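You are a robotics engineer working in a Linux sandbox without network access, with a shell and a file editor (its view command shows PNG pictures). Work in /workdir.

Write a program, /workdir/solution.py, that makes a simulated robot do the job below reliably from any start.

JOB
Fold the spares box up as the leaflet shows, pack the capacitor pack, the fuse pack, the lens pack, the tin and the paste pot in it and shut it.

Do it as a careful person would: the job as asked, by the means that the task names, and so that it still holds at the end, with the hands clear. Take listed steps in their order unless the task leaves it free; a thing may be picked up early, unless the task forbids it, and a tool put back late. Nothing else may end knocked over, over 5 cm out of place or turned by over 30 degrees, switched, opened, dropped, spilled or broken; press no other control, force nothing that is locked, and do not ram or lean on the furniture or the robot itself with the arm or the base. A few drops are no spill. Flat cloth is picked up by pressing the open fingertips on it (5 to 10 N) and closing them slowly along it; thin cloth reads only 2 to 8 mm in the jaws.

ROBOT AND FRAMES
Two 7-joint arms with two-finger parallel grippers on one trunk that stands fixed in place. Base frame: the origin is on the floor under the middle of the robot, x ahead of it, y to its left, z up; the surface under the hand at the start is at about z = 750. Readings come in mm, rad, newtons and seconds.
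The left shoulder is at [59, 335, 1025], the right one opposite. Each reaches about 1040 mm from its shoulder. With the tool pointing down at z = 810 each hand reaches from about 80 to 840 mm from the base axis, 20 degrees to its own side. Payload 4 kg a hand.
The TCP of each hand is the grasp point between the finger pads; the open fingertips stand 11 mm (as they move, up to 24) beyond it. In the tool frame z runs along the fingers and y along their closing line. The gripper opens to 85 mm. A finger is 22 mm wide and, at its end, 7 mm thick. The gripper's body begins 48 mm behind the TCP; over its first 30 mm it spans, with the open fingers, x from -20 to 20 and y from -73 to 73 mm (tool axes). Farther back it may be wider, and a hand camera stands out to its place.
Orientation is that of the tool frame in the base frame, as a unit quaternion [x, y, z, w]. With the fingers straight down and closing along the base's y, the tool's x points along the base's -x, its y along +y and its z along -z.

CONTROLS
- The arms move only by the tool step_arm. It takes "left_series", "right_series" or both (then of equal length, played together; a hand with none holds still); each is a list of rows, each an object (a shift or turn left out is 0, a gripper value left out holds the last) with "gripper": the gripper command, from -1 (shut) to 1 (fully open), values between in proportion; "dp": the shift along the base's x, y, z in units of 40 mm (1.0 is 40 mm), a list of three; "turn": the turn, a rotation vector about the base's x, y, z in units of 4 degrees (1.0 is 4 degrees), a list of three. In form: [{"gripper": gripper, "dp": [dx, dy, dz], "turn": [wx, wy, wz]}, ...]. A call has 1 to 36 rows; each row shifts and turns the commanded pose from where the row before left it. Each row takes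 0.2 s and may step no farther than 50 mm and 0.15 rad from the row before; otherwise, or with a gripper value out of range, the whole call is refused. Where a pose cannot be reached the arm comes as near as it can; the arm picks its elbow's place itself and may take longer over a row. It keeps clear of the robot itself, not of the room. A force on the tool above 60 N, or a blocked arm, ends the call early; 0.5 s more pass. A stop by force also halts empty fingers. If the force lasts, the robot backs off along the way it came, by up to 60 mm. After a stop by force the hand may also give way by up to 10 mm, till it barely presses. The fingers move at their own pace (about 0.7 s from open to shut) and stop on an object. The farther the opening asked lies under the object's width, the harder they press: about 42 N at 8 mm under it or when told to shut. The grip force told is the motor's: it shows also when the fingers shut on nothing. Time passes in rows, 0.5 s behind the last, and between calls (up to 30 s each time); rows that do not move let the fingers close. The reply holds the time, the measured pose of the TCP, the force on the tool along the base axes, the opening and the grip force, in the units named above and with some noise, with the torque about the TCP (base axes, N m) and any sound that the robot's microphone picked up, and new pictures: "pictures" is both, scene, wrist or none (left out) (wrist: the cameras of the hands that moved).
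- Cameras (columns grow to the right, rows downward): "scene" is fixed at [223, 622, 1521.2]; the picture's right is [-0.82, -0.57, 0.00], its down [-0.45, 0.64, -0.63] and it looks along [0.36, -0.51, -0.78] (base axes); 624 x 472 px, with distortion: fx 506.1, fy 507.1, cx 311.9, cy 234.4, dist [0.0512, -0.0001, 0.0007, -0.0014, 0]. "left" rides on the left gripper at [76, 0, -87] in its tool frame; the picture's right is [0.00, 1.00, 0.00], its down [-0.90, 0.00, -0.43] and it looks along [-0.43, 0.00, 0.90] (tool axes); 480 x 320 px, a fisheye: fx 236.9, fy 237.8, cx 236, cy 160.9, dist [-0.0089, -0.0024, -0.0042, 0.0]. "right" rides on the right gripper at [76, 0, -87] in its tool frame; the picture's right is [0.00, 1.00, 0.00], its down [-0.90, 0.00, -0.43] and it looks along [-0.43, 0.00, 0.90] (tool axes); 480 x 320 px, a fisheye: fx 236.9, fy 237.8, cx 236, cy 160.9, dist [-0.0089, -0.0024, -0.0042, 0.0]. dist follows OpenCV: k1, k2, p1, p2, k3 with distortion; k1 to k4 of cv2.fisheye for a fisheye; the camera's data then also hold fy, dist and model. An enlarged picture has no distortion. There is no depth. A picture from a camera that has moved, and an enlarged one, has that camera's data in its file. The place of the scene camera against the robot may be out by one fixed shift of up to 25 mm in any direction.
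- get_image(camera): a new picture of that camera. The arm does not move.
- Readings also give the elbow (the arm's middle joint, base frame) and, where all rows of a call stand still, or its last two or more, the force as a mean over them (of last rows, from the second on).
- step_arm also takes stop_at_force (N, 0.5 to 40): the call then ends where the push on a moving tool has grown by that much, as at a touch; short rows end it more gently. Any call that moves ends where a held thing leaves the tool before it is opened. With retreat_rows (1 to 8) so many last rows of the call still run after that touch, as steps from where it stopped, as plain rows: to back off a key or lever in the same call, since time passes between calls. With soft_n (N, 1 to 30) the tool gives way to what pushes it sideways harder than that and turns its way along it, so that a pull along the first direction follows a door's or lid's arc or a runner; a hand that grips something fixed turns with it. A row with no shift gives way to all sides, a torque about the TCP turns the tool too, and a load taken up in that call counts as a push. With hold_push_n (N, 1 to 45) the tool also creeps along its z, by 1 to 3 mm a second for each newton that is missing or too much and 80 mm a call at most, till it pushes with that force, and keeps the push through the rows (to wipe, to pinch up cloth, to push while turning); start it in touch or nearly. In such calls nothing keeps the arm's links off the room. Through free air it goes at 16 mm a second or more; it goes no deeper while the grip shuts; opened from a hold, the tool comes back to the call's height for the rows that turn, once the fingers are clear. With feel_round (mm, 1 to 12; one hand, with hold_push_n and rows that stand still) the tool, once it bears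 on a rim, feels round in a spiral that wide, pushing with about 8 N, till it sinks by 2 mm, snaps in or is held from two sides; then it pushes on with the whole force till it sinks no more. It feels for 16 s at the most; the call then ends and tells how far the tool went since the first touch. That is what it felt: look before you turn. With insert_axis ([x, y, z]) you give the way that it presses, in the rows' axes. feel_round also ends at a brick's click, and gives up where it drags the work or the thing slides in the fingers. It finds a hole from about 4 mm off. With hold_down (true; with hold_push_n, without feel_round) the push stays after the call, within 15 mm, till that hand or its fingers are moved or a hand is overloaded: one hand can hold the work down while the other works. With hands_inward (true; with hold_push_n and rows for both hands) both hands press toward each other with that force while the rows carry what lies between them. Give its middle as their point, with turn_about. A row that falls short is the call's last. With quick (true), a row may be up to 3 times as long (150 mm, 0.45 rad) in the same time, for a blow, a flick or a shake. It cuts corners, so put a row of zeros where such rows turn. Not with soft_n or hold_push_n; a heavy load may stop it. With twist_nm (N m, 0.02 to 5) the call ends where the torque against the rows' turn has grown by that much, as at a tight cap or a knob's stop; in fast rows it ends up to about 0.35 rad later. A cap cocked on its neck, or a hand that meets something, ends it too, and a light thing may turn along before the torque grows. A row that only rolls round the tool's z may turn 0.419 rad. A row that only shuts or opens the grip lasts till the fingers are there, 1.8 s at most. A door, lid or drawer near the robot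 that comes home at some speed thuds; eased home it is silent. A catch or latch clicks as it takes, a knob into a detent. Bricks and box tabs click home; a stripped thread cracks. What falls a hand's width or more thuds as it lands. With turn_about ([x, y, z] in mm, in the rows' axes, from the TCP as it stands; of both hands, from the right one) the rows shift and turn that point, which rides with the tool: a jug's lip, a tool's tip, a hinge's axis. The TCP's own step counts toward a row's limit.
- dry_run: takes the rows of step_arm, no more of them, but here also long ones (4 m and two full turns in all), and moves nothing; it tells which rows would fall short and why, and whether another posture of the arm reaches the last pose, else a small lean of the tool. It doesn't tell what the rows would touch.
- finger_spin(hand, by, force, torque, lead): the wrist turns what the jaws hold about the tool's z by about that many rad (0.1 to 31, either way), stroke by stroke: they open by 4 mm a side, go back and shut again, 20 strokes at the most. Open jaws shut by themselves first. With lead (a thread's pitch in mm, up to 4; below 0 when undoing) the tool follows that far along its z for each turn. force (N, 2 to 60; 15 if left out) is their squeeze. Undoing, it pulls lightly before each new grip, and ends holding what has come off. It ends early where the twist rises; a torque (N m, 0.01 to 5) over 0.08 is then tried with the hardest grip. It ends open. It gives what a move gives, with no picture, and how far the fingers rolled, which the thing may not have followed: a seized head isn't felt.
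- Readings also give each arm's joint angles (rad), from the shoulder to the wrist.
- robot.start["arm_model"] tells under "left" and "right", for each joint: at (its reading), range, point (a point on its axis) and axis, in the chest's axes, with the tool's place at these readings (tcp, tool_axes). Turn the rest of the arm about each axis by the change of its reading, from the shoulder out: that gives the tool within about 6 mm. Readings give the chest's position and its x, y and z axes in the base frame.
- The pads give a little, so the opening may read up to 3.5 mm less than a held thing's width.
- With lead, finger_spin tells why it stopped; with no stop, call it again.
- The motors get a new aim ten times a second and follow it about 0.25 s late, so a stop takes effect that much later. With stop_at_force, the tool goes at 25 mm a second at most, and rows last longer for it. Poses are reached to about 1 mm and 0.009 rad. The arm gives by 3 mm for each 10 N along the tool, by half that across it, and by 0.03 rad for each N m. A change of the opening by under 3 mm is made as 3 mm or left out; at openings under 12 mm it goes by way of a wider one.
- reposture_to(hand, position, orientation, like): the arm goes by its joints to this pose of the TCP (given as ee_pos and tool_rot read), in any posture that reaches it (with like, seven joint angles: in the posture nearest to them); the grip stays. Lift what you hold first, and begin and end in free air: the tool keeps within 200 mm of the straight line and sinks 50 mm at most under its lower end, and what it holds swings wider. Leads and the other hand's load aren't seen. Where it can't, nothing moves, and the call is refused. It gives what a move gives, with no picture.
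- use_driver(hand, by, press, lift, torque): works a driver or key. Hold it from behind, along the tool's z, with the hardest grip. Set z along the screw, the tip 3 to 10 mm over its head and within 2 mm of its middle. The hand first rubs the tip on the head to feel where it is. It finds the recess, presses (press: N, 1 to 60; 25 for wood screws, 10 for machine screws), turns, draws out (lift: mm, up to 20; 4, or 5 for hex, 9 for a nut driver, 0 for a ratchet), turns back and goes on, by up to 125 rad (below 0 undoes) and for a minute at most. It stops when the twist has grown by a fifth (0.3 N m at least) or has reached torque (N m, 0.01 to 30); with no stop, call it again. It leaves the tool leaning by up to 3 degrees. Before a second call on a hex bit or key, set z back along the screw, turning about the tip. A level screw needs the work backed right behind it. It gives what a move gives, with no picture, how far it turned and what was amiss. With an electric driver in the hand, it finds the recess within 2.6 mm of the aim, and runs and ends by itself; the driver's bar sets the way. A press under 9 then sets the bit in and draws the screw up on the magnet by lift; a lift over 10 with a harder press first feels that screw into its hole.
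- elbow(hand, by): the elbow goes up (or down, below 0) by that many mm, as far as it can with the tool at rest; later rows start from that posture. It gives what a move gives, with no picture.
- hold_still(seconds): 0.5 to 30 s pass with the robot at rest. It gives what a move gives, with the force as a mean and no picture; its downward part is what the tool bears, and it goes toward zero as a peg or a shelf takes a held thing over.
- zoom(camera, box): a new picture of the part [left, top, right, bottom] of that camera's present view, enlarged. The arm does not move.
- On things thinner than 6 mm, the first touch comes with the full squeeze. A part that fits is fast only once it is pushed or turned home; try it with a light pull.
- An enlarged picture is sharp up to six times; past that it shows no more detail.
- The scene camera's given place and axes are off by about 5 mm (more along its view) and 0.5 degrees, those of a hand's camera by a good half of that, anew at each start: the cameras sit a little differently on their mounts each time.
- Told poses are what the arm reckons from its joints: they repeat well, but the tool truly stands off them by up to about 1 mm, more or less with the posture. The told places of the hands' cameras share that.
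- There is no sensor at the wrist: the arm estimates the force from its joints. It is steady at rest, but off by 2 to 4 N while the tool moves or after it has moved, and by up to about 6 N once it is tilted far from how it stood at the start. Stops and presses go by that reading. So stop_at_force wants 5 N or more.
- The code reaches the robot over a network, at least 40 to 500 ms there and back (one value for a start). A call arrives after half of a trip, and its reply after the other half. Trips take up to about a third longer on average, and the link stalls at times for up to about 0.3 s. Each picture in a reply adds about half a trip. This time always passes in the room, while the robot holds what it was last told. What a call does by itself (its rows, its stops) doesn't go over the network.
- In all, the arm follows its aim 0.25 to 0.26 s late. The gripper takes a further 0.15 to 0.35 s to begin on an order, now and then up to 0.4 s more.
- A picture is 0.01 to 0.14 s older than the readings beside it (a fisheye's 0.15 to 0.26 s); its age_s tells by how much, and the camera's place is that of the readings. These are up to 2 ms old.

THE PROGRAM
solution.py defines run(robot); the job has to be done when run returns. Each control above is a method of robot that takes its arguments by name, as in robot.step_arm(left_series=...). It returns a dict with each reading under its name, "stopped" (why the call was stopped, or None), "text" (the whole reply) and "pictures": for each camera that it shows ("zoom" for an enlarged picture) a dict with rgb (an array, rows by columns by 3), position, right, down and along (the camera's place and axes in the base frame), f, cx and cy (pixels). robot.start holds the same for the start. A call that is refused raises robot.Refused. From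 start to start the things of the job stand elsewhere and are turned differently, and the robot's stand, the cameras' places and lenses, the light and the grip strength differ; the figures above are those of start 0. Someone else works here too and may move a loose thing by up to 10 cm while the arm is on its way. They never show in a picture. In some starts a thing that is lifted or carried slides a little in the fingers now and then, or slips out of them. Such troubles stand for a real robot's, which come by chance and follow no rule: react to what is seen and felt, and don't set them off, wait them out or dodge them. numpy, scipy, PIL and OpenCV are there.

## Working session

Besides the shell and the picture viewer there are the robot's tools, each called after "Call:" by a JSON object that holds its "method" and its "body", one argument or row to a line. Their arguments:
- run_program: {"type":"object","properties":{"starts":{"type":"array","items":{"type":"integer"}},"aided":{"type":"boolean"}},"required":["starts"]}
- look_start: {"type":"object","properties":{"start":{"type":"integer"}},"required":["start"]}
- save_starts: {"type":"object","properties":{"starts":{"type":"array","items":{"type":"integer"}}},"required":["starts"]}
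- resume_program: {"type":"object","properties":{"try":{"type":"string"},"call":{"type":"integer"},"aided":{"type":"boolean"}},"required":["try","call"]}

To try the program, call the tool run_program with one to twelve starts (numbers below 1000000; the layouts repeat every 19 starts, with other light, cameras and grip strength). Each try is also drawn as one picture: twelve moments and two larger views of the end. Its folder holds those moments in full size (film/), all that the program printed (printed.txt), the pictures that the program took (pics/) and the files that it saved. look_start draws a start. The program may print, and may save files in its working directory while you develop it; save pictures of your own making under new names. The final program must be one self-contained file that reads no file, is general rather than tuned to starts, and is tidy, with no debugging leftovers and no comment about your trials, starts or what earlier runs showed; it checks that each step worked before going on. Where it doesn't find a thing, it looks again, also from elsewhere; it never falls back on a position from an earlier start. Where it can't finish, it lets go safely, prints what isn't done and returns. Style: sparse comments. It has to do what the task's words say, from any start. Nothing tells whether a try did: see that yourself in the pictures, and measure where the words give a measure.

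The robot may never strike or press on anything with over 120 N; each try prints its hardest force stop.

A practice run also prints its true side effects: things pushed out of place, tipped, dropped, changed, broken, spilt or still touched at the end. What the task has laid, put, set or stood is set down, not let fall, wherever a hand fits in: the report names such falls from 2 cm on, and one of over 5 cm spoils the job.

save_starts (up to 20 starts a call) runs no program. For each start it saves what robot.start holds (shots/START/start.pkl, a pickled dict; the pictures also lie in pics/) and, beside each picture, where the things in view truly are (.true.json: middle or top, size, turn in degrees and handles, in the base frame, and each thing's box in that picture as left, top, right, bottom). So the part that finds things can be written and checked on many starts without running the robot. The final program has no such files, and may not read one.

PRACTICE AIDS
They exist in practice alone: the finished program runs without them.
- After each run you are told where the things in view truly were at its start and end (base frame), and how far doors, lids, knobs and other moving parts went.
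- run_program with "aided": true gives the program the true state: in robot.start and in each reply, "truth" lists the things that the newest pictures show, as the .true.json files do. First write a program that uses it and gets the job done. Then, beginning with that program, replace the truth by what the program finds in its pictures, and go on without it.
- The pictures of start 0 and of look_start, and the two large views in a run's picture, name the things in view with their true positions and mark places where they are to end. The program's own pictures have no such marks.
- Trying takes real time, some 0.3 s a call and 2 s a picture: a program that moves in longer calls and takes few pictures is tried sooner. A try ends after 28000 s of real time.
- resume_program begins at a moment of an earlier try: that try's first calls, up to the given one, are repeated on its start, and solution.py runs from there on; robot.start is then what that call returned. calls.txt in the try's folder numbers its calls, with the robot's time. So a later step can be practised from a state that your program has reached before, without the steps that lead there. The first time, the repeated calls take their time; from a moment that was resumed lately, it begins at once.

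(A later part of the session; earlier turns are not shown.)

```bash
cd /workdir && cat src/plan.py src/job.py
```

```text
# ---------------------------------------------------------------- where to work

RIM = np.vstack([points[::2] for name, (points, _) in OUTLINES.items() if name != 'base']) * [1, 1, 0]
MIDDLE = np.array([0.0, 60.0, 0.0])
FINGER_SPOTS = np.array([(-172, 0, 0), (172, 0, 0), (-160, 214, 0), (160, 214, 0), (0, 315, 0), (0, -180, 0), (-125, -154, 0)], float)
WRIST_SPOTS = {LEFT: [(-150, 214), (150, 214), (0, 370), (-140, 100), (140, 100), (-165, 0)],
               RIGHT: [(-140, -100), (140, -100), (0, -190), (60, 30), (-60, 30)]}


def distance_between(a, b):
    return np.abs(a.world(RIM) - b.world(RIM)).max()


def site_merit(room, origins, yaw):
    """The margin, in mm, of reach and of free table that the folding has at each origin.

    The front wall should about face the right shoulder, or that elbow swings out when its hand leans."""
    def place(spots):
        return origins[..., None, :2] + np.asarray(spots)[:, :2] @ turn_z(yaw).as_matrix()[:2, :2].T

    free = np.minimum(2 * room.free[cells_of(place(FINGER_SPOTS))].min(axis=-1) + 15, 1.5 * room.gap[cells_of(place(RIM))].min(axis=-1))
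    reach = np.inf
    for hand in HANDS:
        spots = place(WRIST_SPOTS[hand])
        span = np.linalg.norm(spots - SHOULDER[hand][:2], axis=-1)
        reach = np.minimum(reach, np.min([680 - span, span - 255, np.linalg.norm(spots, axis=-1) - 280], axis=(0, -1)))
    far_side = np.max([680 - np.linalg.norm(place([(165, 0)])[..., 0, :] - SHOULDER[h][:2], axis=-1) for h in HANDS], axis=0)
    askew = wrap(bearing((SHOULDER[RIGHT][:2] - place([(0, -BASE_Y)])[:, 0]).T) + 90 - yaw)
    return np.min([reach, far_side, free], axis=0) - 2 * np.maximum(0, np.abs(askew) - 33)


def best_site(room):
    origins = np.stack(np.meshgrid(np.arange(380, 640, 5.0), np.arange(-40, 340, 5.0)), axis=-1).reshape(-1, 2)
    merits = {yaw: site_merit(room, origins, yaw) for yaw in range(-40, 1, 5)}
    yaw = max(merits, key=lambda yaw: merits[yaw].max())
    return Frame(*origins[merits[yaw].argmax()], yaw)


def slide_way(room, start, end):
    """Frames that take the blank from start to end, turning it where it has most room."""
    def about(middle, yaw):
        return Frame(*(middle - turn_z(yaw).apply(MIDDLE))[:2], yaw)

    a, b, turn = start.world(MIDDLE), end.world(MIDDLE), wrap(end.yaw - start.yaw)
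    best = (np.inf, None)
    for dx, dy, (early, late) in itertools.product(range(-90, 91, 15), range(-90, 121, 15), ((0, 0), (0.2, 0), (0, 0.2), (0.2, 0.2))):
        via = (a + b) / 2 + [dx, dy, 0]
        stations = [(a, 0), (via, early * turn), (via, (1 - late) * turn), (b, turn)]
        way = [about(p + t * (q - p), start.yaw + u + t * (v - u))
               for (p, u), (q, v), count in zip(stations, stations[1:], (4, 12, 4)) for t in np.arange(1, count + 1) / count]
        squeeze = sum(np.sum(np.maximum(0, 18 - room.gap[cells_of(f.world(RIM))]) ** 2) for f in way) / 30
        cost = squeeze + 0.2 * (np.linalg.norm(via - a) + np.linalg.norm(b - via))
        if cost < best[0]:
            best = (cost, way)
    return best[1]


# ---------------------------------------------------------------- the job

FLAT = {'front wall': 0, 'wall top': 0, 'inner wall': 0}
PRIED = {'front wall': 32, 'wall top': 0, 'inner wall': 0}
CURLED = {'front wall': 52, 'wall top': 57, 'inner wall': 32}
LOCKED = {'front wall': 90, 'wall top': 80, 'inner wall': 100}
SHUT = {'back wall': 88, 'lid': 92, 'flap': 86}
LID_WAY = [{'back wall': min(a, 88) - 7 * (a < 95), 'lid': max(a - 88, 7)} for a in range(12, 181, 7)]
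HOLD_FROM_BACK = on_edge((-20, 27, THICK), 95, 95, 28)
HOLD_IN_MIDDLE = on_edge((15, -20, THICK), 95, 95, 28)
HOLD_FROM_FRONT = on_edge((0, 35, THICK), 0, -90, 15)
HOLD_WALL_TOP = pose((0, -64.5, 48.5), 0, (0, -12))
BEFORE_LID = from_front(-100, 115)
VIEW, WATCH = pose((20, -120, 120)), pose((0, 260, 190))
ATTEMPTS = 4


class Folding(Bench):
    def angle(self, name):
        return self.angles.get(name, 0)

    def raised_sides(self):
        return [side for side in (-1, 1) if self.angle(('side', side)) > 70]

    def plan_side(self):
        """The side, hand and poses with the widest margins of reach, of room and between the hands."""
        options = []
        for side, hand, camera, y in itertools.product({-1, 1} - set(self.raised_sides()), HANDS, (0, 180), (-20, 20)):
            flap = Flap((side * BASE_X, y), 90 - 90 * side, WALL, camera)
            way = [self.frame.place(s) for s in (flap.at(WALL + 6, 0), flap.pushing(151, 15), flap.at(10, 100))]
            own = min(2 * self.room.free[cells_of(way[0])] + 30, *(self.comfort(hand, s) for s in way))
            for away in range(-180, 180, 20):
                hold = on_edge((-30 * side, -1.25 * y, THICK), away, away, 25)
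                held = self.frame.place(hold)
                margins = [own, self.comfort(OTHER[hand], held), *(2 * clearance({hand: s, OTHER[hand]: held}) for s in way)]
                options.append((min(margins) + 0.1 * np.mean(margins), side, hand, flap, hold))
        return max(options, key=lambda option: option[0])[1:]

    def raise_side(self, count):
        if len(self.raised_sides()) >= count:
            return
        side, hand, flap, hold = self.plan_side()
        self.hold(OTHER[hand], hold, flap.at(WALL + 6, 0))
        ears = ('front ear', side), ('back ear', side)
        self.doubts = [[{('side', side): a, ears[0]: 0, ears[1]: 0} for a in range(0, 95, 10)], *[sweep(ear, -63, 14) for ear in ears]]
        self.break_crease(hand, flap)
        # Card springs back by two fifths, so the side is folded well over and kept there for a while.
        over, aim = 151, 154
        self.go(hand, *[flap.pushing(a, 6) for a in np.linspace(12, 130, 13)], flap.pushing(140, 9), flap.pushing(aim, 15), speed=9)
        for _ in range(2):
            u, z = flap.finger(self.tip(hand))
            short = over - 2.6 - bearing((u, z - THICK / 2))
            if abs(short) > 1:
                aim += np.clip(1.4 * short, -8, 8)
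                self.go(hand, flap.pushing(aim, 15))
        self.arms.wait(6)
        self.ease_off(hand, flap, over)
        self.angles.update({('side', side): 94, ears[0]: -40, ears[1]: -40})
        self.locate(hand)
        if side not in self.raised_sides():
            raise Trouble('the side did not stay up')

    def slide_to_site(self, slack=15):
        """Takes the box by a side and slides it to where both hands can work on it."""
        site = best_site(self.room)
        for _ in range(3):
            if distance_between(self.frame, site) < slack:
                return
            self.release()
            way = [self.frame, *slide_way(self.room, self.frame, site)]
            options = []
            for side, hand, camera in itertools.product(self.raised_sides(), HANDS, (-90, 90)):
                grip = pose((side * BASE_X, 0, 20), camera)
                poses = [unwind(hand, frame.place(grip)) for frame in way]
                margins = np.minimum.accumulate([self.comfort(hand, b) if abs(b[3] - a[3]) < 90 else -1
                                                 for a, b in zip(poses[:1] + poses, poses)])
                options.append((int(np.sum(margins > 0)), margins[-1], hand, grip))
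            count, _, hand, grip = max(options, key=lambda option: option[:2])
            if count < 2:
                raise Trouble('the box cannot be slid')
            self.park(OTHER[hand])
            self.approach({hand: moved(grip, opening=30)})
            self.go(hand, moved(grip, opening=30), speed=15)
            if not 0.8 < self.arms.grip(hand, 0) < 8:
                raise Trouble('the side is not in the jaws')
            self.arms.go(hand, *[frame.place(moved(grip, 1.5 * UP)) for frame in [self.frame, *way[1:count]]], speed=15, spin=4)
            self.frame = way[count - 1]
            self.go(hand, grip)
            self.arms.grip(hand, 30)
            self.go(hand, moved(grip, 100 * UP, 30), moved(grip, 100 * UP), speed=25)
            self.locate(hand)

    def fold_ear(self, side, end):
        name = ('front ear' if end < 0 else 'back ear', side)
        hand = RIGHT if end < 0 else LEFT
        if self.angle(name) > 65:
            return
        start = self.angle(name) - 12
        ready = ear_pose(side, end, start, 7, gap=6)
        if end < 0:
            self.hold(LEFT, HOLD_FROM_BACK, ready)
        else:
            self.hold(RIGHT, HOLD_WALL_TOP, ready, 25)
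        self.doubts = [sweep(name, -56, 112)]
        self.go(hand, ready, speed=25)
        # Sliding up and toward the crease, the finger tips the side outward, which lifts the ear's tip over the slot.
        self.go(hand, *[ear_pose(side, end, a, np.interp(a, (55, 105, 145), (7, 18, 9)), np.interp(a, (0, 50, 94, 135), (36, 43, 30, 36)))
                        for a in np.linspace(start, 155, 18)], speed=12)
        back = [ear_pose(side, end, a, np.interp(a, (85, 130), (14, 9))) for a in np.linspace(155, 65, 6)]
        self.go(hand, *back, at_height(back[-1], 75), pose((side * 120 - 45, end * 96, 100)), speed=25)
        self.angles.update({name: 83, ('side', side): 86 if end < 0 else 90})
        self.locate(hand)
        if self.angle(name) < 65:
            raise Trouble('the ear did not stay in')

    def lift_front(self):
        if self.angle('front wall') > 14:
            return
        self.hold(LEFT, HOLD_IN_MIDDLE, pose((-113, -154, 0)), 40)
        self.doubts = [sweep('front wall', 0, 56)]
        swung = self.pry(RIGHT, (-96.2, -154), 80, 17)
        self.go(RIGHT, moved(swung(80), (-25, 0, 0)), pose((-115, -130, 100)), pose((-20, -195, 110)), speed=35)
        self.angles.update(PRIED)
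        self.locate(RIGHT)
        if self.angle('front wall') < 14:
            raise Trouble('the front wall did not come up')

    def curl_front(self):
        """Squares the sides, stands the front wall against them and breaks its two upper creases over the ears."""
        if self.angle('wall top') > 30:
            return
        self.lift_front()
        self.hold(LEFT, HOLD_FROM_BACK, pose((-124, -45, 32)))
        self.doubts = [[FLAT, PRIED, CURLED]]
        for side in (-1, 1):
            self.travel({RIGHT: pose((side * 124, -45, 32))})
            self.go(RIGHT, pose((side * 110.5, -45, 32)), speed=4)
            self.go(RIGHT, pose((side * 120, -45, 32)))
            self.angles['side', side] = 91

        def behind(a, below=10):
            return across(-BASE_Y - 6 - 93.5 * cos(a) - THICK / 2 * sin(a), THICK / 2 + 93.5 * sin(a) - below)

        start = np.clip(self.angle('front wall') - 14, 6, 25)
        self.travel({RIGHT: moved(behind(start), (0, -12, 0))})
        self.go(RIGHT, *map(behind, np.linspace(start, 56, 6)), behind(64, 12), behind(72, 15), behind(80, 18), across(-80, 76), speed=10)
        curl = (-68, 76), (-58, 73), (-49, 62), (-46, 47), (-48, 36), (-50, 29), (-54, 24), (-54, 19), (-55, 14)
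        self.go(RIGHT, *[across(*point) for point in curl], speed=6)
        self.arms.wait(2)
        self.go(RIGHT, across(-44, 30), across(-40, 70), across(-50, 100), speed=15)
        self.go(RIGHT, VIEW)
        self.angles.update({**CURLED, ('front ear', -1): 88, ('front ear', 1): 88})
        self.locate(RIGHT)
        if self.angle('wall top') < 30:
            raise Trouble('the front wall did not curl over')

    def roll_front(self):
        """One finger stands the front wall up while the other rolls the inner wall down; a pinch takes the tabs to their slots."""
        self.hold(LEFT, HOLD_FROM_BACK, VIEW)
        self.doubts = [[LOCKED, CURLED]]
        # Leaning toward its own shoulder, the hand keeps the elbow from swinging out.
        fingers = partial(jaws, askew=bearing(self.frame.local(SHOULDER[RIGHT]) + [0, BASE_Y, 0]) + 90)
        self.go(RIGHT, fingers((-135, 75), (-72, 105)), fingers((-135, 62), (-78, 112)), fingers((-114, 30), (-58, 85)))
        self.go(RIGHT, fingers((-69, 32), (-28, 72)), speed=10)
        self.go(RIGHT, fingers((-69, 24), (-34, 56)), speed=5, spin=5)
        self.go(RIGHT, fingers((-69, 19), (-35, 44)), fingers((-69, 18), (-38, 33)), fingers((-70, 24), (-43, 24)), speed=3, spin=5)
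        self.go(RIGHT, across(-57, 21, 36), speed=6)
        # The higher the pinch, the sooner the tabs jam on the floor.
        for z in (6, 4.5, 3.5):
            self.go(RIGHT, across(-57, z, 36), speed=6)
            self.go(RIGHT, across(-60, z, 26), across(-64, z, 16), speed=1.5)
            self.go(RIGHT, *[across(-68, z)] * 6)
            pinched = self.arms.opening(RIGHT)
            if pinched < 11:
                break
            self.arms.grip(RIGHT, 36)
        self.arms.grip(RIGHT, pinched + 20)
        self.go(RIGHT, across(-68, 100, pinched + 20), VIEW)
        self.angles.update(LOCKED if pinched < 14 else CURLED)
        self.locate(RIGHT)
        if self.angle('front wall') < 80:
            raise Trouble('the tabs are not in their slots')

    def lock_front(self):
        """Rolls the front wall over and presses on its inner rim till both tabs have clicked home."""
        if not self.arms.clicks:
            self.roll_front()
        self.hold(RIGHT, HOLD_WALL_TOP, pose((-140, 110, 0)), 25)
        self.doubts = [[LOCKED, CURLED]]
        for x in (-56, 56, 0):
            if self.arms.clicks < 2:
                self.release()
                self.press(RIGHT, moved(HOLD_WALL_TOP, (x, 2, 0)), 38)
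        if not self.arms.clicks:
            raise Trouble('the tabs did not click home')
        self.doubts = []

    def lift_back(self):
        if self.angle('back wall') > 20:
            return
        self.hold(RIGHT, HOLD_FROM_FRONT, pose((-108, 258, 0)))
        self.doubts = [sweep('back wall', 0, 56)]
        swung = self.pry(LEFT, (-91.5, 258), 93, 13)
        self.go(LEFT, *map(swung, np.linspace(85, 42, 6)), speed=25)
        self.go(LEFT, moved(swung(42), (-25, 0, 0)), moved(swung(42), (-25, 0, 60)))
        self.angles.update({'back wall': 38, 'lid': 6, ('back ear', -1): 87, ('back ear', 1): 87})
        self.locate(LEFT)
        if self.angle('back wall') < 20:
            raise Trouble('the back wall did not come up')

    @staticmethod
    def inside_lid(angle):
        return on_edge((0, BASE_Y + 80 * cos(angle) - THICK / 2 * sin(angle), 80 * sin(angle) + THICK / 2 * (1 + cos(angle))), -20, -90, 27)

    def pin_lid(self):
        """Presses the lid flat on the table, which tips the box back."""
        self.release()
        rest = self.angle('back wall') + self.angle('lid')
        self.approach({RIGHT: self.inside_lid(rest + 15), LEFT: pose((-170, 215, 150))}, 100)
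        self.go(RIGHT, self.inside_lid(rest + 15))
        self.go(RIGHT, *map(self.inside_lid, np.linspace(rest + 10, 7, 7)), speed=10)
        self.press(RIGHT, self.inside_lid(0), 35)
        self.angles.update({'base': rest - 8, 'back wall': rest - 8, 'lid': 0})
        self.doubts = [[{'base': a, 'back wall': a} for a in range(0, 50, 5)]]
        self.locate(LEFT)

    def note_lid_free(self):
        if self.angles.pop('base', None) is not None:
            self.angles.update({'back wall': 26, 'lid': 7})
            self.doubts = [sweep('back wall', 0, 56), *[doubt for doubt in self.doubts if 'base' not in doubt[0]]]

    def unpin_lid(self):
        if 'base' not in self.angles:
            return
        self.travel({LEFT: WATCH})
        self.go(RIGHT, *map(self.inside_lid, np.linspace(0, 60, 9)), speed=8)
        self.holder = None
        self.go(RIGHT, pose((20, 20, 150)))
        self.note_lid_free()
        self.locate(*HANDS)

    def fold_tuck(self, name):
        """Folds a wing or, last of all, the flap of the lid."""
        _, crease, out, _ = PANELS[name]
        flap = Flap(crease, out, TUCK - 0.5, out % 180)
        over, seconds, rest, least = (105, 0, 50, 22) if name == 'flap' else (160, 5, 92, 55)
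        if self.angle(name) > least:
            return
        if 'base' not in self.angles:
            self.pin_lid()
        self.approach({LEFT: flap.at(TUCK + 6, 0)})
        self.doubts = [sweep(name, 0, 7) + sweep(name, 49 if name == 'flap' else 14, 119)]
        self.break_crease(LEFT, flap)
        self.go(LEFT, *[flap.pushing(a, 4) for a in np.linspace(12, over, over // 9)], speed=9)
        if seconds:
            self.arms.wait(seconds)
        self.ease_off(LEFT, flap, over)
        self.angles[name] = rest
        self.locate(LEFT)
        if self.angle(name) <= least:
            raise Trouble('it did not stay folded')
        self.angles[name] = rest

    def slope(self):
        return 180 - self.angle('back wall') - self.angle('lid')

    def swing_lid(self):
        """The left hand swings the lid over and holds it half shut, while the right steadies the box."""
        end = carry(placements(WORLD, self.angles)['lid'], np.array([0, LID_END, 0]))
        start = np.clip(bearing((end[1] - BASE_Y, end[2] - TABLE)) - 11, 7, 80)
        guard, known = from_front(-67.8, 51, 30), self.frame
        self.approach({RIGHT: guard, LEFT: moved(under_lid(start), (0, 50, 40))}, 110)
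        # From here the cameras see little of the box's outline: enough to tell that it has moved, not to place it better.
        if np.linalg.norm(self.frame.origin - known.origin) < 7 and abs(wrap(self.frame.yaw - known.yaw)) < 2:
            self.frame = known
        self.doubts = [LID_WAY]
        self.go(RIGHT, moved(guard, (0, -5, 9)))
        self.holder = RIGHT
        self.go(RIGHT, moved(guard, (0, 3, -5.5)), speed=4)
        self.go(LEFT, moved(under_lid(start), (0, 30, 20)), under_lid(start))
        self.go(LEFT, *map(under_lid, np.linspace(start + 5, 89, 10)), speed=20)
        self.go(LEFT, on_lid(85, 110), on_lid(77, 95), on_lid(68, 80), on_lid(60, 65), on_lid(52, 55), speed=12)
        self.go(LEFT, on_lid(45, 48, -1), on_lid(37, 40, -1.5), on_lid(30, 32, -2), on_lid(28, 17, -3), speed=6)
        self.shift(LEFT, -6 * UP, speed=4)
        self.holder = LEFT
        self.go(RIGHT, moved(guard, (0, -6, 8)), from_front(-100, 70, 30), BEFORE_LID)

    def shut_lid(self):
        """While the left hand holds the lid down at its hinge, the right steers the flap in and presses the lid home."""
        if self.slope() < 6:
            return
        slope = min(self.slope(), 28)
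        if self.slope() > 22:
            self.swing_lid()
        else:
            self.hold(LEFT, on_lid(slope, 17), BEFORE_LID, 20)
        self.doubts = [LID_WAY]
        fold = (28, 48, 0), (26, 48, 0), (26, 50, 2), (26, 60, 3), (26, 75, 3), (25, 90, 3), (25, 104, 3)
        lower = (20, 104, 3), (17, 104, 3), (14, 104, 3), (10, 100, 3)
        self.go(RIGHT, moved(on_flap(slope, 48), 8 * UP))
        self.go(RIGHT, *[on_flap(min(slope, s), angle, push) for s, angle, push in fold + lower], speed=4)
        self.shift(RIGHT, (0, -12, 1), speed=6)
        self.go(RIGHT, from_front(-75, 96), from_front(-42, 94), speed=20)
        self.go(RIGHT, from_front(-43, 60), from_front(-44, 47), speed=4, stop_at_force=20)
        self.arms.wait(3)
        self.go(LEFT, on_lid(28, 17, 8), pose((0, 150, 140), 90))
        self.holder = None
        self.go(RIGHT, from_front(-44, 94), pose((0, -60, 140), 90))
        self.angles.update(SHUT)
        self.locate(*HANDS)
        if self.slope() >= 6:
            raise Trouble('the lid did not stay shut')


# ---------------------------------------------------------------- packing

LOOKOUTS = [pose((500, y, TABLE + 170), camera) for y, camera in ((-330, 90), (-150, 90), (30, 90), (-20, -60), (-180, -70), (-330, -90))]
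LOW_CARRY, HIGH_CARRY = 40, 60  # heights of a carried thing's underside: over the other things, and over the box's wall


class Job(Folding):
    def __init__(self, robot):
        super().__init__(robot)
        self.places, self.set_in = {}, set()

    def notice(self, views):
        for name, (_, _, colour) in THINGS.items():
            faces = FACES if colour and name not in self.places else FACES[:1]
            score, place = max((spot(view, name, *face) for view in views for face in faces), key=lambda found: found[0])
            if score > 0.45:
                self.places[name] = place

    def seek(self, name):
        for index in range(0, len(LOOKOUTS), 2):
            if name not in self.places:
                views = []
                for lookout in LOOKOUTS[index:index + 2]:
                    self.arms.travel({RIGHT: lookout}, 150)
                    views += self.look(RIGHT)
                self.notice(views)
        if name not in self.places:
            raise Trouble(f'the {name} is not to be seen')

    def is_packed(self, name):
        if name not in self.set_in or name not in self.places:
            return False
        return np.abs(self.frame.local(self.places[name].origin)[:2] - THINGS[name][1]).max() < 16

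    def plan_grip(self, name):
        """The grip with most room for the fingers and the arm: its pose, its lean toward the camera and the size that it spans."""
        place, options = self.places[name], []
        width, length, _ = place.size
        for turn, lean in itertools.product(range(0, 360, 15 if is_round(place.size) else 90), (0, -12, 12, -24, 24)):
            camera, span = place.yaw + turn, length if turn % 180 else width
            grip = pose(place.world(14 * UP), camera, lean * heading(camera), span + 22)
            spots = [(x, side * (span / 2 + y), 0) for x in (-FINGER, 0, FINGER) for y in (10, 22) for side in (-1, 1)]
            fingers = Frame(*grip[:2], camera).world(spots)
            walls = np.abs((np.abs(self.frame.local(fingers)[:, :2]) - (BASE_X, 68)).max(axis=1)) - 6
            room = np.min([walls, *[outside(at.size, at.local(fingers) @ [1, 1j, 0]) for other, at in self.places.items() if other != name]])
            margins = min(room, 10) + min(room, 0) + min(ease(RIGHT, grip), 20) + 0.2 * min(self.comfort(RIGHT, grip), 20)
            bother = 12 * (span > width) + 0.4 * abs(lean) + 0.02 * abs(wrap(camera - self.arms.goal[RIGHT][3]))
            options.append((margins - bother, grip, lean, span))
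        return max(options, key=lambda option: option[0])[1:]

    def still_there(self, name, grip, slack):
        """Looks whether the thing lies within the slack of the grip, across the jaws and between them."""
        del self.places[name]
        self.notice(self.look(RIGHT))
        self.arms.true_up(RIGHT)
        return name in self.places and np.all(np.abs(Frame(*grip[:2], grip[3]).local(self.places[name].origin)[:2]) < slack)

    def reach_for(self, name):
        """Brings the open hand down to just over the thing, following it if it is moved; returns the grip, or None if it is packed."""
        for _ in range(5):
            self.seek(name)
            grip = self.plan_grip(name)[0]
            self.arms.travel({RIGHT: moved(at_height(grip, TABLE + HOVER), -20 * heading(grip[3]))}, 100)
            if self.still_there(name, grip, (20, 20)):
                if self.is_packed(name):
                    return None
                plan = self.plan_grip(name)
                self.arms.travel({RIGHT: moved(plan[0], 30 * UP)}, HOVER)
                if self.still_there(name, plan[0], (17, 7)):
                    return plan
        raise Trouble(f'the {name} is not where it was seen')

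    def holds(self, span):
        return self.arms.goal[RIGHT][6] == 0 and self.arms.opening(RIGHT) > span - 10

    def set_down(self, way, target, span):
        self.arms.go(RIGHT, *way, moved(target, 28 * UP), speed=22)
        if self.holds(span):
            self.arms.go(RIGHT, moved(target, -6 * UP), speed=4, stop_at_force=8)
        if not self.holds(span):
            raise Trouble('it slipped out')
        if self.arms.measured(RIGHT)[2] > target[2] + 15:
            raise Trouble('something lies in the way')
        self.arms.grip(RIGHT, max(span, self.arms.opening(RIGHT)) + 10)
        self.arms.go(RIGHT, at_height(self.arms.goal[RIGHT], TABLE + 95), speed=25)

    def carry_in(self, name, lean, span):
        x, y = THINGS[name][1]
        taken = self.arms.goal[RIGHT]
        hang = taken[2] - TABLE - UNDER_THINGS

        def held(y, underside):
            return self.frame.place(pose((np.clip(x, span / 2 - 67, 67 - span / 2), y, underside + hang), 90, (0, lean)))

        low = LOW_CARRY if self.frame.local(taken[:3])[1] < -120 else HIGH_CARRY
        self.arms.go(RIGHT, at_height(taken, TABLE + low + hang), held(-125, low), speed=25)
        self.locate(*HANDS)
        if not self.holds(span):
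            raise Trouble('it slipped out')
        self.set_down([held(-125, low), held(-115, HIGH_CARRY), *[held(y, HIGH_CARRY)] * 2], held(y, THICK), span)

    def pack(self, name):
        if self.is_packed(name):
            return
        self.travel({LEFT: WATCH}, 150)
        plan = self.reach_for(name)
        if plan is None:
            return
        grip, lean, span = plan
        del self.places[name]
        self.set_in.discard(name)
        if self.arms.go(RIGHT, grip, speed=5, stop_at_force=10):
            raise Trouble(f'a finger came down on something beside the {name}')
        self.arms.grip(RIGHT, 0)
        if not self.holds(span):
            raise Trouble(f'the {name} is not in the jaws')
        taken = self.arms.goal[RIGHT]
        try:
            self.carry_in(name, lean, span)
        except Trouble:
            if self.holds(span):
                self.arms.travel({RIGHT: at_height(taken, TABLE + HOVER)}, HOVER)
                self.set_down([], taken, span)
            raise
        self.set_in.add(name)
        self.shift(RIGHT, (0, -25, 0))
        self.notice(self.look(RIGHT))
        if not self.is_packed(name):
            raise Trouble(f'the {name} is not in its place')

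    def check_packing(self):
        self.travel({LEFT: WATCH, RIGHT: pose((0, -35, 120), 90, opening=85)}, 120)
        self.locate(*HANDS)
        self.places.clear()
        self.notice(self.look(RIGHT))
        for name in THINGS:
            self.pack(name)

    def steps(self):
        """Each step does nothing if it is done already, and raises Trouble if it did not work."""
        yield 'finding the box', self.find_box
        yield 'raising the sides', partial(self.raise_side, 1)
        yield 'raising the sides', self.slide_to_site
        yield 'raising the sides', partial(self.raise_side, 2)
        for side in (1, -1):
            yield 'folding the front ears in', partial(self.fold_ear, side, -1)
        yield 'raising the front wall', self.lift_front
        yield 'rolling the front wall over', self.curl_front
        yield 'putting the tabs in their slots', self.lock_front
        for side in (-1, 1):
            yield 'folding the back ears in', partial(self.fold_ear, side, 1)
        yield 'raising the back wall', self.lift_back
        for name in (('wing', -1), ('wing', 1), 'flap'):
            yield 'folding the wings and the flap', partial(self.fold_tuck, name)
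        yield 'letting the lid up', self.unpin_lid
        for name in THINGS:
            yield f'packing the {name}', partial(self.pack, name)
        yield 'checking the packing', self.check_packing
        yield 'shutting the lid', self.shut_lid

    def recover(self):
        self.let_go()
        self.note_lid_free()
        self.find_box()
        if self.raised_sides() and self.angle('lid') < 45:
            self.slide_to_site(45)

    def persist(self, step):
        for attempt in range(ATTEMPTS):
            try:
                if attempt:
                    self.recover()
                return step()
            except Trouble:
                if attempt == ATTEMPTS - 1:
                    raise


def run(robot):
    job = Job(robot)
    steps = list(job.steps())
    for index, (_, step) in enumerate(steps):
        try:
            job.persist(step)
        except Trouble as trouble:
            print(f'Stopped: {trouble}. Not done:', ', '.join(dict.fromkeys(name for name, _ in steps[index:])))
            break
    job.let_go()
```

```bash
cd /workdir && cat src/things.py src/fold.py; head -30 src/see.py
```

```text
# ---------------------------------------------------------------- the things to pack

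# name: width, length and height; its place in the box; the hue and least strength of its colour, in the plane of tints
THINGS = {
    'capacitor pack': ((34, 52, 26), (-32, 31), (-127, 0.24)),
    'fuse pack': ((26, 42, 20), (-53, -27), (80, 0.22)),
    'lens pack': ((28, 40, 22), (0, -27), (150, 0.15)),
    'tin': ((34, 34, 20), (34, 31), None),
    'paste pot': ((30, 30, 24), (52, -27), (5, 0.3)),
}
# The face that a thing may turn up: whether it has tipped over, and whether that face is plain, with no label.
FACES = (False, False), (True, False), (True, True)
CARD_HUE = 60
UNDER_THINGS = 3.5
STEP = 1.5
PATCH = STEP * (np.arange(-25, 26)[:, None] + 1j * np.arange(-25, 26))


class Place(Frame):
    """Where a thing lies, with x along it, and its width, length and height as it lies there."""

    def __init__(self, x, y, yaw, size):
        super().__init__(x, y, yaw)
        self.size = size


def is_round(size):
    return size[0] == size[1]


def outside(size, offsets):
    """How far points lie outside a thing; they are complex numbers in its own frame."""
    width, length, _ = size
    if is_round(size):
        return np.abs(offsets) - width / 2
    return np.maximum(np.abs(offsets.real) - length / 2, np.abs(offsets.imag) - width / 2)


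def mean_over(image, weights):
    return fftconvolve(image, weights / np.abs(weights).sum(), 'same').real


def colour_scores(size, tint, hue, strength, plain):
    """By bearing, how well each place shows a coloured top: the frame that the label leaves of it or, for less, a plain one."""
    hues = np.angle(tint, deg=True)
    colour = ramp(np.abs(wrap(hues - hue)), 38, 22) * ramp(np.abs(tint), strength, strength + 0.25)
    if plain:
        colour *= 0.7 * ramp(np.abs(hues - CARD_HUE), 7, 14)
    scores = {}
    for yaw in range(0, 180, 12 if is_round(size) else 6):
        own = PATCH * np.exp(-1j * np.radians(yaw))
        beyond = outside(size, own)
        label = np.maximum(np.abs(own.real) - 0.4 * size[1], np.abs(own.imag) - 0.27 * size[0])
        top, around = ramp(beyond, 0.5, -1), ramp(beyond, 1, 2.5) * ramp(beyond, 7, 5)
        parts = ((1, top), (-0.7, around)) if plain else ((1, top * ramp(label, 0.5, 2.5)), (-0.8, ramp(label, 0, -1)), (-0.4, around))
        scores[yaw] = fftconvolve(colour, sum(weight * part / part.sum() for weight, part in parts), 'same')
    return scores


def ring_scores(size, tint, light):
    """How well the edges round each place form a ring of the thing's size about something colourless."""
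    level = np.log(light + 10)
    slope = np.gradient(level, axis=0) + 1j * np.gradient(level, axis=1)
    ring = np.exp(-(outside(size, PATCH) / 1.5) ** 2 - 2j * np.angle(PATCH))
    colourless = ramp(mean_over(np.abs(tint), np.abs(outside(size, PATCH) + 5) < 2), 0.3, 0.16)
    return {0: colourless * (1.5 * mean_over(slope ** 2 / (np.abs(slope) ** 2 + 0.025 ** 2), ring) - 0.45)}


def spot(view, name, tipped, plain):
    """How well the thing is seen, from 0 to 1, and its place."""
    size, _, colour = THINGS[name]
    size = size[::-1] if tipped else size
    span = np.arange(-300, 300, STEP)
    top = TABLE + UNDER_THINGS + size[2]
    grid = np.stack(np.meshgrid(view.position[0] + span, view.position[1] + span, top, indexing='ij'), axis=-1)[:, :, 0]
    pixels = view.project(grid)
    tint = sample(view.red, pixels) + 1j * sample(view.yellow, pixels)
    scores = colour_scores(size, tint, *colour, plain) if colour else ring_scores(size, tint, sample(view.light, pixels))
    seen = mean_over(sample(view.clear, pixels), outside(size, PATCH) < 2) > 0.85
    yaw = max(scores, key=lambda yaw: (scores[yaw] * seen).max())
    best = np.unravel_index((scores[yaw] * seen).argmax(), seen.shape)
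    return scores[yaw][best] * seen[best], Place(*grid[best][:2], yaw, size)


# ---------------------------------------------------------------- working on the box, with poses in its frame

SURVEY = {LEFT: pose((500, 260, TABLE + 280), -10), RIGHT: pose((500, -40, TABLE + 280), 34)}
HOVER = 75


class Bench:
    """The two hands, and what is known of the box and the table."""

    def __init__(self, robot):
        self.arms = Arms(robot)
        self.cameras = {h: Camera(h) for h in HANDS}
        self.frame, self.angles, self.doubts = WORLD, {}, []
        self.room = self.holder = self.held_at = None

    def go(self, hand, *way, **options):
        return self.arms.go(hand, *map(self.frame.place, way), **options)

    def travel(self, targets, height=HOVER):
        self.arms.travel({h: self.frame.place(s) for h, s in targets.items()}, height)

    def tip(self, hand):
        return self.frame.local(self.arms.measured(hand)[:3])

    def force(self, hand):
        return self.arms.force(hand) @ self.frame.axes

    def shift(self, hand, step, **options):
        return self.arms.go(hand, moved(self.arms.goal[hand], self.frame.axes @ step), **options)

    def park(self, *hands):
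        self.arms.travel({h: PARKED[h] for h in hands}, 150)

    def comfort(self, hand, s):
        """The margin, in mm, that a pose in the room has to the arm's limits and to the leaflet leaning behind the mat."""
        centres, radii = balls(hand, s)
        return min(ease(hand, s), np.min(self.room.far + 50 + 0.25 * (centres[:, 2] - TABLE) - centres[:, 0] - radii))

    def look(self, *hands):
        return [View(*self.arms.look(h), self.cameras[h]) for h in hands]

    def survey(self, ahead=0):
        """Pictures all round from high above the table."""
        self.arms.limber()
        turns = {h: 1 if self.arms.goal[h][3] > SURVEY[h][3] else -1 for h in HANDS}
        shots = {h: [] for h in HANDS}
        for camera in (120, 0, -120):
            self.arms.travel({h: SURVEY[h] + [ahead, 0, 0, turns[h] * camera, 0, 0, 0] for h in HANDS}, 150)
            for h in HANDS:
                shots[h].append(self.arms.look(h))
        for h, camera in self.cameras.items():
            if camera.gain is None:
                camera.balance([picture for picture, _ in shots[h]])
                camera.find_heel([picture for picture, _ in shots[h]])
        return [View(*shot, self.cameras[h]) for h in HANDS for shot in shots[h]]

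    def find_box(self):
        for ahead in (0, -90, 70):
            views = self.survey(ahead)
            yaws = self.frame.yaw + np.arange(-60, 61, 4) if self.room and not ahead else range(-180, 180, 4)
            cameras = [] if self.room else list(self.cameras.values())
            frame, angles, share = interpret(views, search(views, self.angles, yaws), self.angles, self.doubts, cameras=cameras)
            if share > 0.65:
                self.frame, self.angles, self.doubts = frame, angles, []
                self.room = self.room or Room(views, frame, angles)
                return
        raise Trouble('the box is not to be seen')

    def locate(self, *hands):
        """Looks at the box from where the hands are, and settles the doubts about its creases."""
        views = self.look(*hands)
        for hand in set(hands) - {self.holder}:
            self.arms.true_up(hand)
        best = interpret(views, self.frame, self.angles, self.doubts, drift=3 if self.holder else 8)
        if best[2] < 0.7:
            wide = interpret(views, self.frame, self.angles, self.doubts, reaches=(28, 18, 10, 6, 3), drift=15)
            best = wide if wide[2] > best[2] + 0.15 else best
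        if best[2] < 0.45:
            raise Trouble('the box is not where it was')
        self.frame, self.angles, self.doubts = *best[:2], []

    def approach(self, targets, height=HOVER):
        """Brings the hands over those poses and makes sure that the box is still under them."""
        before = self.frame
        self.travel({h: at_height(s, max(s[2], height)) for h, s in targets.items()}, height)
        self.locate(*targets)
        if distance_between(self.frame, before) > 30:
            raise Trouble('the box has been moved')

    def press(self, hand, target, newtons):
        """Presses straight down at the target and stays there."""
        self.go(hand, moved(target, 10 * UP))
        free = self.arms.force(hand)
        self.holder, self.held_at = hand, target
        self.go(hand, moved(target, 3 * UP), moved(target, -2 * UP), moved(target, -0.3 * newtons * UP), speed=6)
        for _ in range(3):
            excess = self.arms.force(hand) - free - newtons * UP
            if np.abs(excess).max() < 4:
                break
            self.arms.go(hand, moved(self.arms.goal[hand], excess * [0.5, 0.5, 0.42]), speed=5)

    def hold(self, hand, target, work, newtons=35):
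        """One hand holds the box down, with the other over its work."""
        if self.holder == hand and self.held_at is target:
            self.approach({OTHER[hand]: work})
        else:
            self.release()
            self.approach({hand: target, OTHER[hand]: work})
            self.press(hand, target, newtons)

    def release(self):
        if self.holder:
            self.shift(self.holder, 30 * UP, speed=15)
            self.holder = None

    def let_go(self):
        """Sets down what is carried, frees what is pinched and takes the hands away, the one that holds the box last."""
        self.arms.wait(0.5)
        for hand in sorted(HANDS, key=lambda h: h == self.holder):
            with suppress(Trouble):
                if self.arms.goal[hand][6] < 1.8 < self.arms.opening(hand):
                    if self.arms.opening(hand) > 22:
                        self.arms.go(hand, at_height(self.arms.goal[hand], TABLE + 6), speed=5, stop_at_force=8)
                    self.arms.grip(hand, min(self.arms.opening(hand) + 20, 85))
                self.arms.go(hand, at_height(self.arms.goal[hand], max(self.arms.goal[hand][2], TABLE + 130)), speed=20)
        self.holder = None
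        with suppress(Trouble):
            self.park(*HANDS)

    def lean_on_edge(self, hand, point, out, camera, newtons):
        """Sets the shut fingers on the table beside an edge of the flat card and leans them on it.

        Returns their pose at the edge, and how far beyond it they are sent to press with that force."""
        def beside(gap, z):
            return pose(np.array([*point, z]) + heading(out) * (FINGER + gap), camera)

        self.go(hand, beside(6, 12))
        free = self.force(hand)
        self.go(hand, beside(6, 4), beside(6, -2.5), speed=5)
        low = max(self.tip(hand)[2], -1.5) - 2.5
        if low > -0.8:
            raise Trouble('a finger came down on something')
        edge, depth = 0, 10
        self.go(hand, beside(4, low + 1))
        for _ in range(2):
            sent = edge - depth
            self.go(hand, beside(sent, low), speed=3.5)
            edge = (self.tip(hand)[:2] - point) @ heading(out)[:2] - FINGER
            depth = newtons * np.clip((edge - sent) / max(1, (self.force(hand) - free) @ heading(out)), 0.48, 0.95)
        return beside(edge, low), depth

    def break_crease(self, hand, flap):
        """Presses on a flat panel's edge and draws it up by friction, after which the edge stays a little raised."""
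        start, depth = self.lean_on_edge(hand, flap.at(flap.length - FINGER, 0)[:2], bearing(flap.out), flap.camera, 19)
        free = flap.finger(start)[0] - flap.length
        way = [flap.at(free + (flap.length - depth) * cos(a) - THICK * sin(a), start[2] + (flap.length - 3) * sin(a))
               for a in np.linspace(0, 38, 11)]
        self.go(hand, *way, speed=4)
        z = way[-1][2]
        self.go(hand, flap.at(flap.length + 4, z), flap.at(flap.length + 7, z - 6), flap.at(flap.length + 6, 2), speed=12)

    def ease_off(self, hand, flap, angle):
        back = [flap.pushing(a, 0) for a in np.linspace(angle, 0.47 * angle, 5)]
        self.go(hand, *back, moved(back[-1], 5 * flap.out + 25 * UP), moved(back[-1], 5 * flap.out + 65 * UP), speed=20)

    def pry(self, hand, point, top, newtons):
        """Presses on the side edge of a long flat panel and swings it up by friction; returns the fingers' pose at an angle."""
        start, depth = self.lean_on_edge(hand, point, 180, 0, newtons)
        end = np.sign(point[1])
        radius = abs(point[1]) - BASE_Y - THICK

        def swung(a):
            return moved(start, (depth, end * radius * (cos(a) - 1), radius * sin(a)))

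        self.go(hand, *map(swung, range(0, 31, 5)), speed=0.05 * radius)
        self.go(hand, *map(swung, np.linspace(38, top, 7)), speed=0.12 * radius)
        return swung


class Flap:
    """A flat panel, worked with the narrow side of the shut fingers; u runs outward from its crease."""

    def __init__(self, crease, out, length, camera):
        self.crease, self.out, self.length, self.camera = np.array([*crease, 0.0]), heading(out), length, camera

    def at(self, u, z):
        return pose(self.crease + self.out * (u + FINGER) + z * UP, self.camera)

    def finger(self, tip):
        return (tip[:3] - self.crease) @ self.out - FINGER, tip[2]

    def pushing(self, angle, newtons):
        """Where the fingers are sent to hold the panel at that angle."""
        radius = self.length if angle <= 90 else self.length - 12
        u = radius * cos(angle) + THICK / 2 * sin(angle)
        z = THICK / 2 * (1 - cos(angle)) + radius * sin(angle)
        if angle <= 90:
            z = np.clip(z - 9, 0.5, self.length - 12)
        return self.at(u - GIVE * newtons * (1 if angle < 90 else sin(angle)), z + 0.3 * newtons * min(0, cos(angle)))


def ear_pose(side, end, angle, z, radius=36, gap=0.0):
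    """The shut fingers against the outer face of an ear; side is its sign in x, end its sign in y."""
    along = np.array([-side * sin(angle), end * cos(angle), 0])
    normal = np.array([side * cos(angle), end * sin(angle), 0])
    return pose(np.array([side * 105, end * 68, z]) + radius * along + (THICK / 2 + np.abs(normal) @ [FINGER, 7, 0] + gap) * normal)


def across(y, z, opening=0.0):
    return pose((0, y, z), opening=opening)


def jaws(front, back, askew):
    """The open hand with its fingertips at these places (y, z), rolled about its closing line so that it leans askew of the front."""
    gap = np.subtract(back, front)
    lean = bearing(gap)
    roll = np.clip(0.8 * sin(lean) * askew, -22, 22)
    middle = front + gap / 2 + FINGER * abs(sin(roll)) * heading(lean + 90)[:2]
    return pose_of((0, *middle), Rotation.from_euler('yx', [roll, lean], degrees=True) * DOWN, np.linalg.norm(gap))


def under_lid(angle):
    """The left hand behind the end of the lid, which stands at that angle together with the back wall."""
    radius, slant = LID_END - BASE_Y - 1, min(22, 90 - angle)
    y = BASE_Y + radius * cos(angle) + THICK / 2 * sin(angle) - 18 * sin(slant)
    z = radius * sin(angle) + THICK / 2 * (1 - cos(angle)) - 18 * cos(slant)
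    return on_edge((0, y, z), 90, 90, 22, upper=True)


def on_lid(slope, along, gap=0.0):
    """The left hand on the lid, which stands at that slope over the box."""
    out = THICK / 2 + gap
    point = (0, BASE_Y - along * cos(slope) + out * sin(slope), WALL + THICK / 2 + along * sin(slope) + out * cos(slope))
    return on_edge(point, 90, 90, 28, upper=True)


def from_front(y, z, lean=8):
    return on_edge((0, y, z), 90, -90, lean, upper=True)


def on_flap(slope, angle, push=0.0):
    """The right hand on the flap, folded by that angle from the lid; it pushes toward the lid's hinge."""
    droop = angle - slope
    y = 1 - 133 * cos(slope) - 19 * cos(droop) - THICK / 2 * sin(droop)
    z = 133 * sin(slope) - 19 * sin(droop) + THICK / 2 * cos(droop)
    scale = 1 - push / np.hypot(y, z)
    return from_front(BASE_Y + scale * y, WALL + THICK / 2 + scale * z)


# ---------------------------------------------------------------- the blank, in its own frame: x along the front, y toward the lid

BASE_X, BASE_Y, WALL, THICK = 101.5, 71.5, 45.0, 3.0
LID_END, TUCK = 249.5, 37.0


def strip(y0, y1, half0, half1):
    return [(-half0, y0), (half0, y0), (half1, y1), (-half1, y1)]


INNER_EDGE = [(96, -165), (74, -165), (73, -168), (40, -168), (39, -165)]
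# name: parent, a point of the crease, the bearing from the crease into the panel, outline
PANELS = {
    'base': ('table', (0, 71.5), -90, strip(-BASE_Y, BASE_Y, BASE_X, BASE_X)),
    'front wall': ('base', (0, -71.5), -90, strip(-71.5, -116.5, 102.5, 102.5)),
    'wall top': ('front wall', (0, -116.5), -90, strip(-116.5, -123.3, 98, 98)),
    'inner wall': ('wall top', (0, -123.3), -90, [(98.5, -123.3), *INNER_EDGE, *[(-x, y) for x, y in INNER_EDGE[::-1]], (-98.5, -123.3)]),
    'back wall': ('base', (0, 71.5), 90, strip(71.5, 116.5, 101.5, 101.5)),
    'lid': ('back wall', (0, 116.5), 90, strip(116.5, LID_END, 97, 97)),
    'flap': ('lid', (0, LID_END), 90, strip(LID_END, LID_END + TUCK, 92, 80.5)),
}
for _side in (-1, 1):
    for _name, _parent, _crease, _out, _outline in (
            ('side', 'base', (101.5, 0), 90 - 90 * _side, [(101.5, -68.5), (146.5, -68.5), (146.5, 68.5), (101.5, 68.5)]),
            ('front ear', ('side', _side), (124, -68), -90, [(104.5, -68), (144.5, -68), (144.5, -106), (135, -126), (104.5, -126)]),
            ('back ear', ('side', _side), (124, 68), 90, [(104.5, 68), (144.5, 68), (144.5, 102), (135, 121.5), (104.5, 121.5)]),
            ('wing', 'lid', (97, 214), 90 - 90 * _side,
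             [(97, 123), (105, 124), (115, 133), (125, 148), (133.5, 163), (133.5, 229), (97, 245)])):
```

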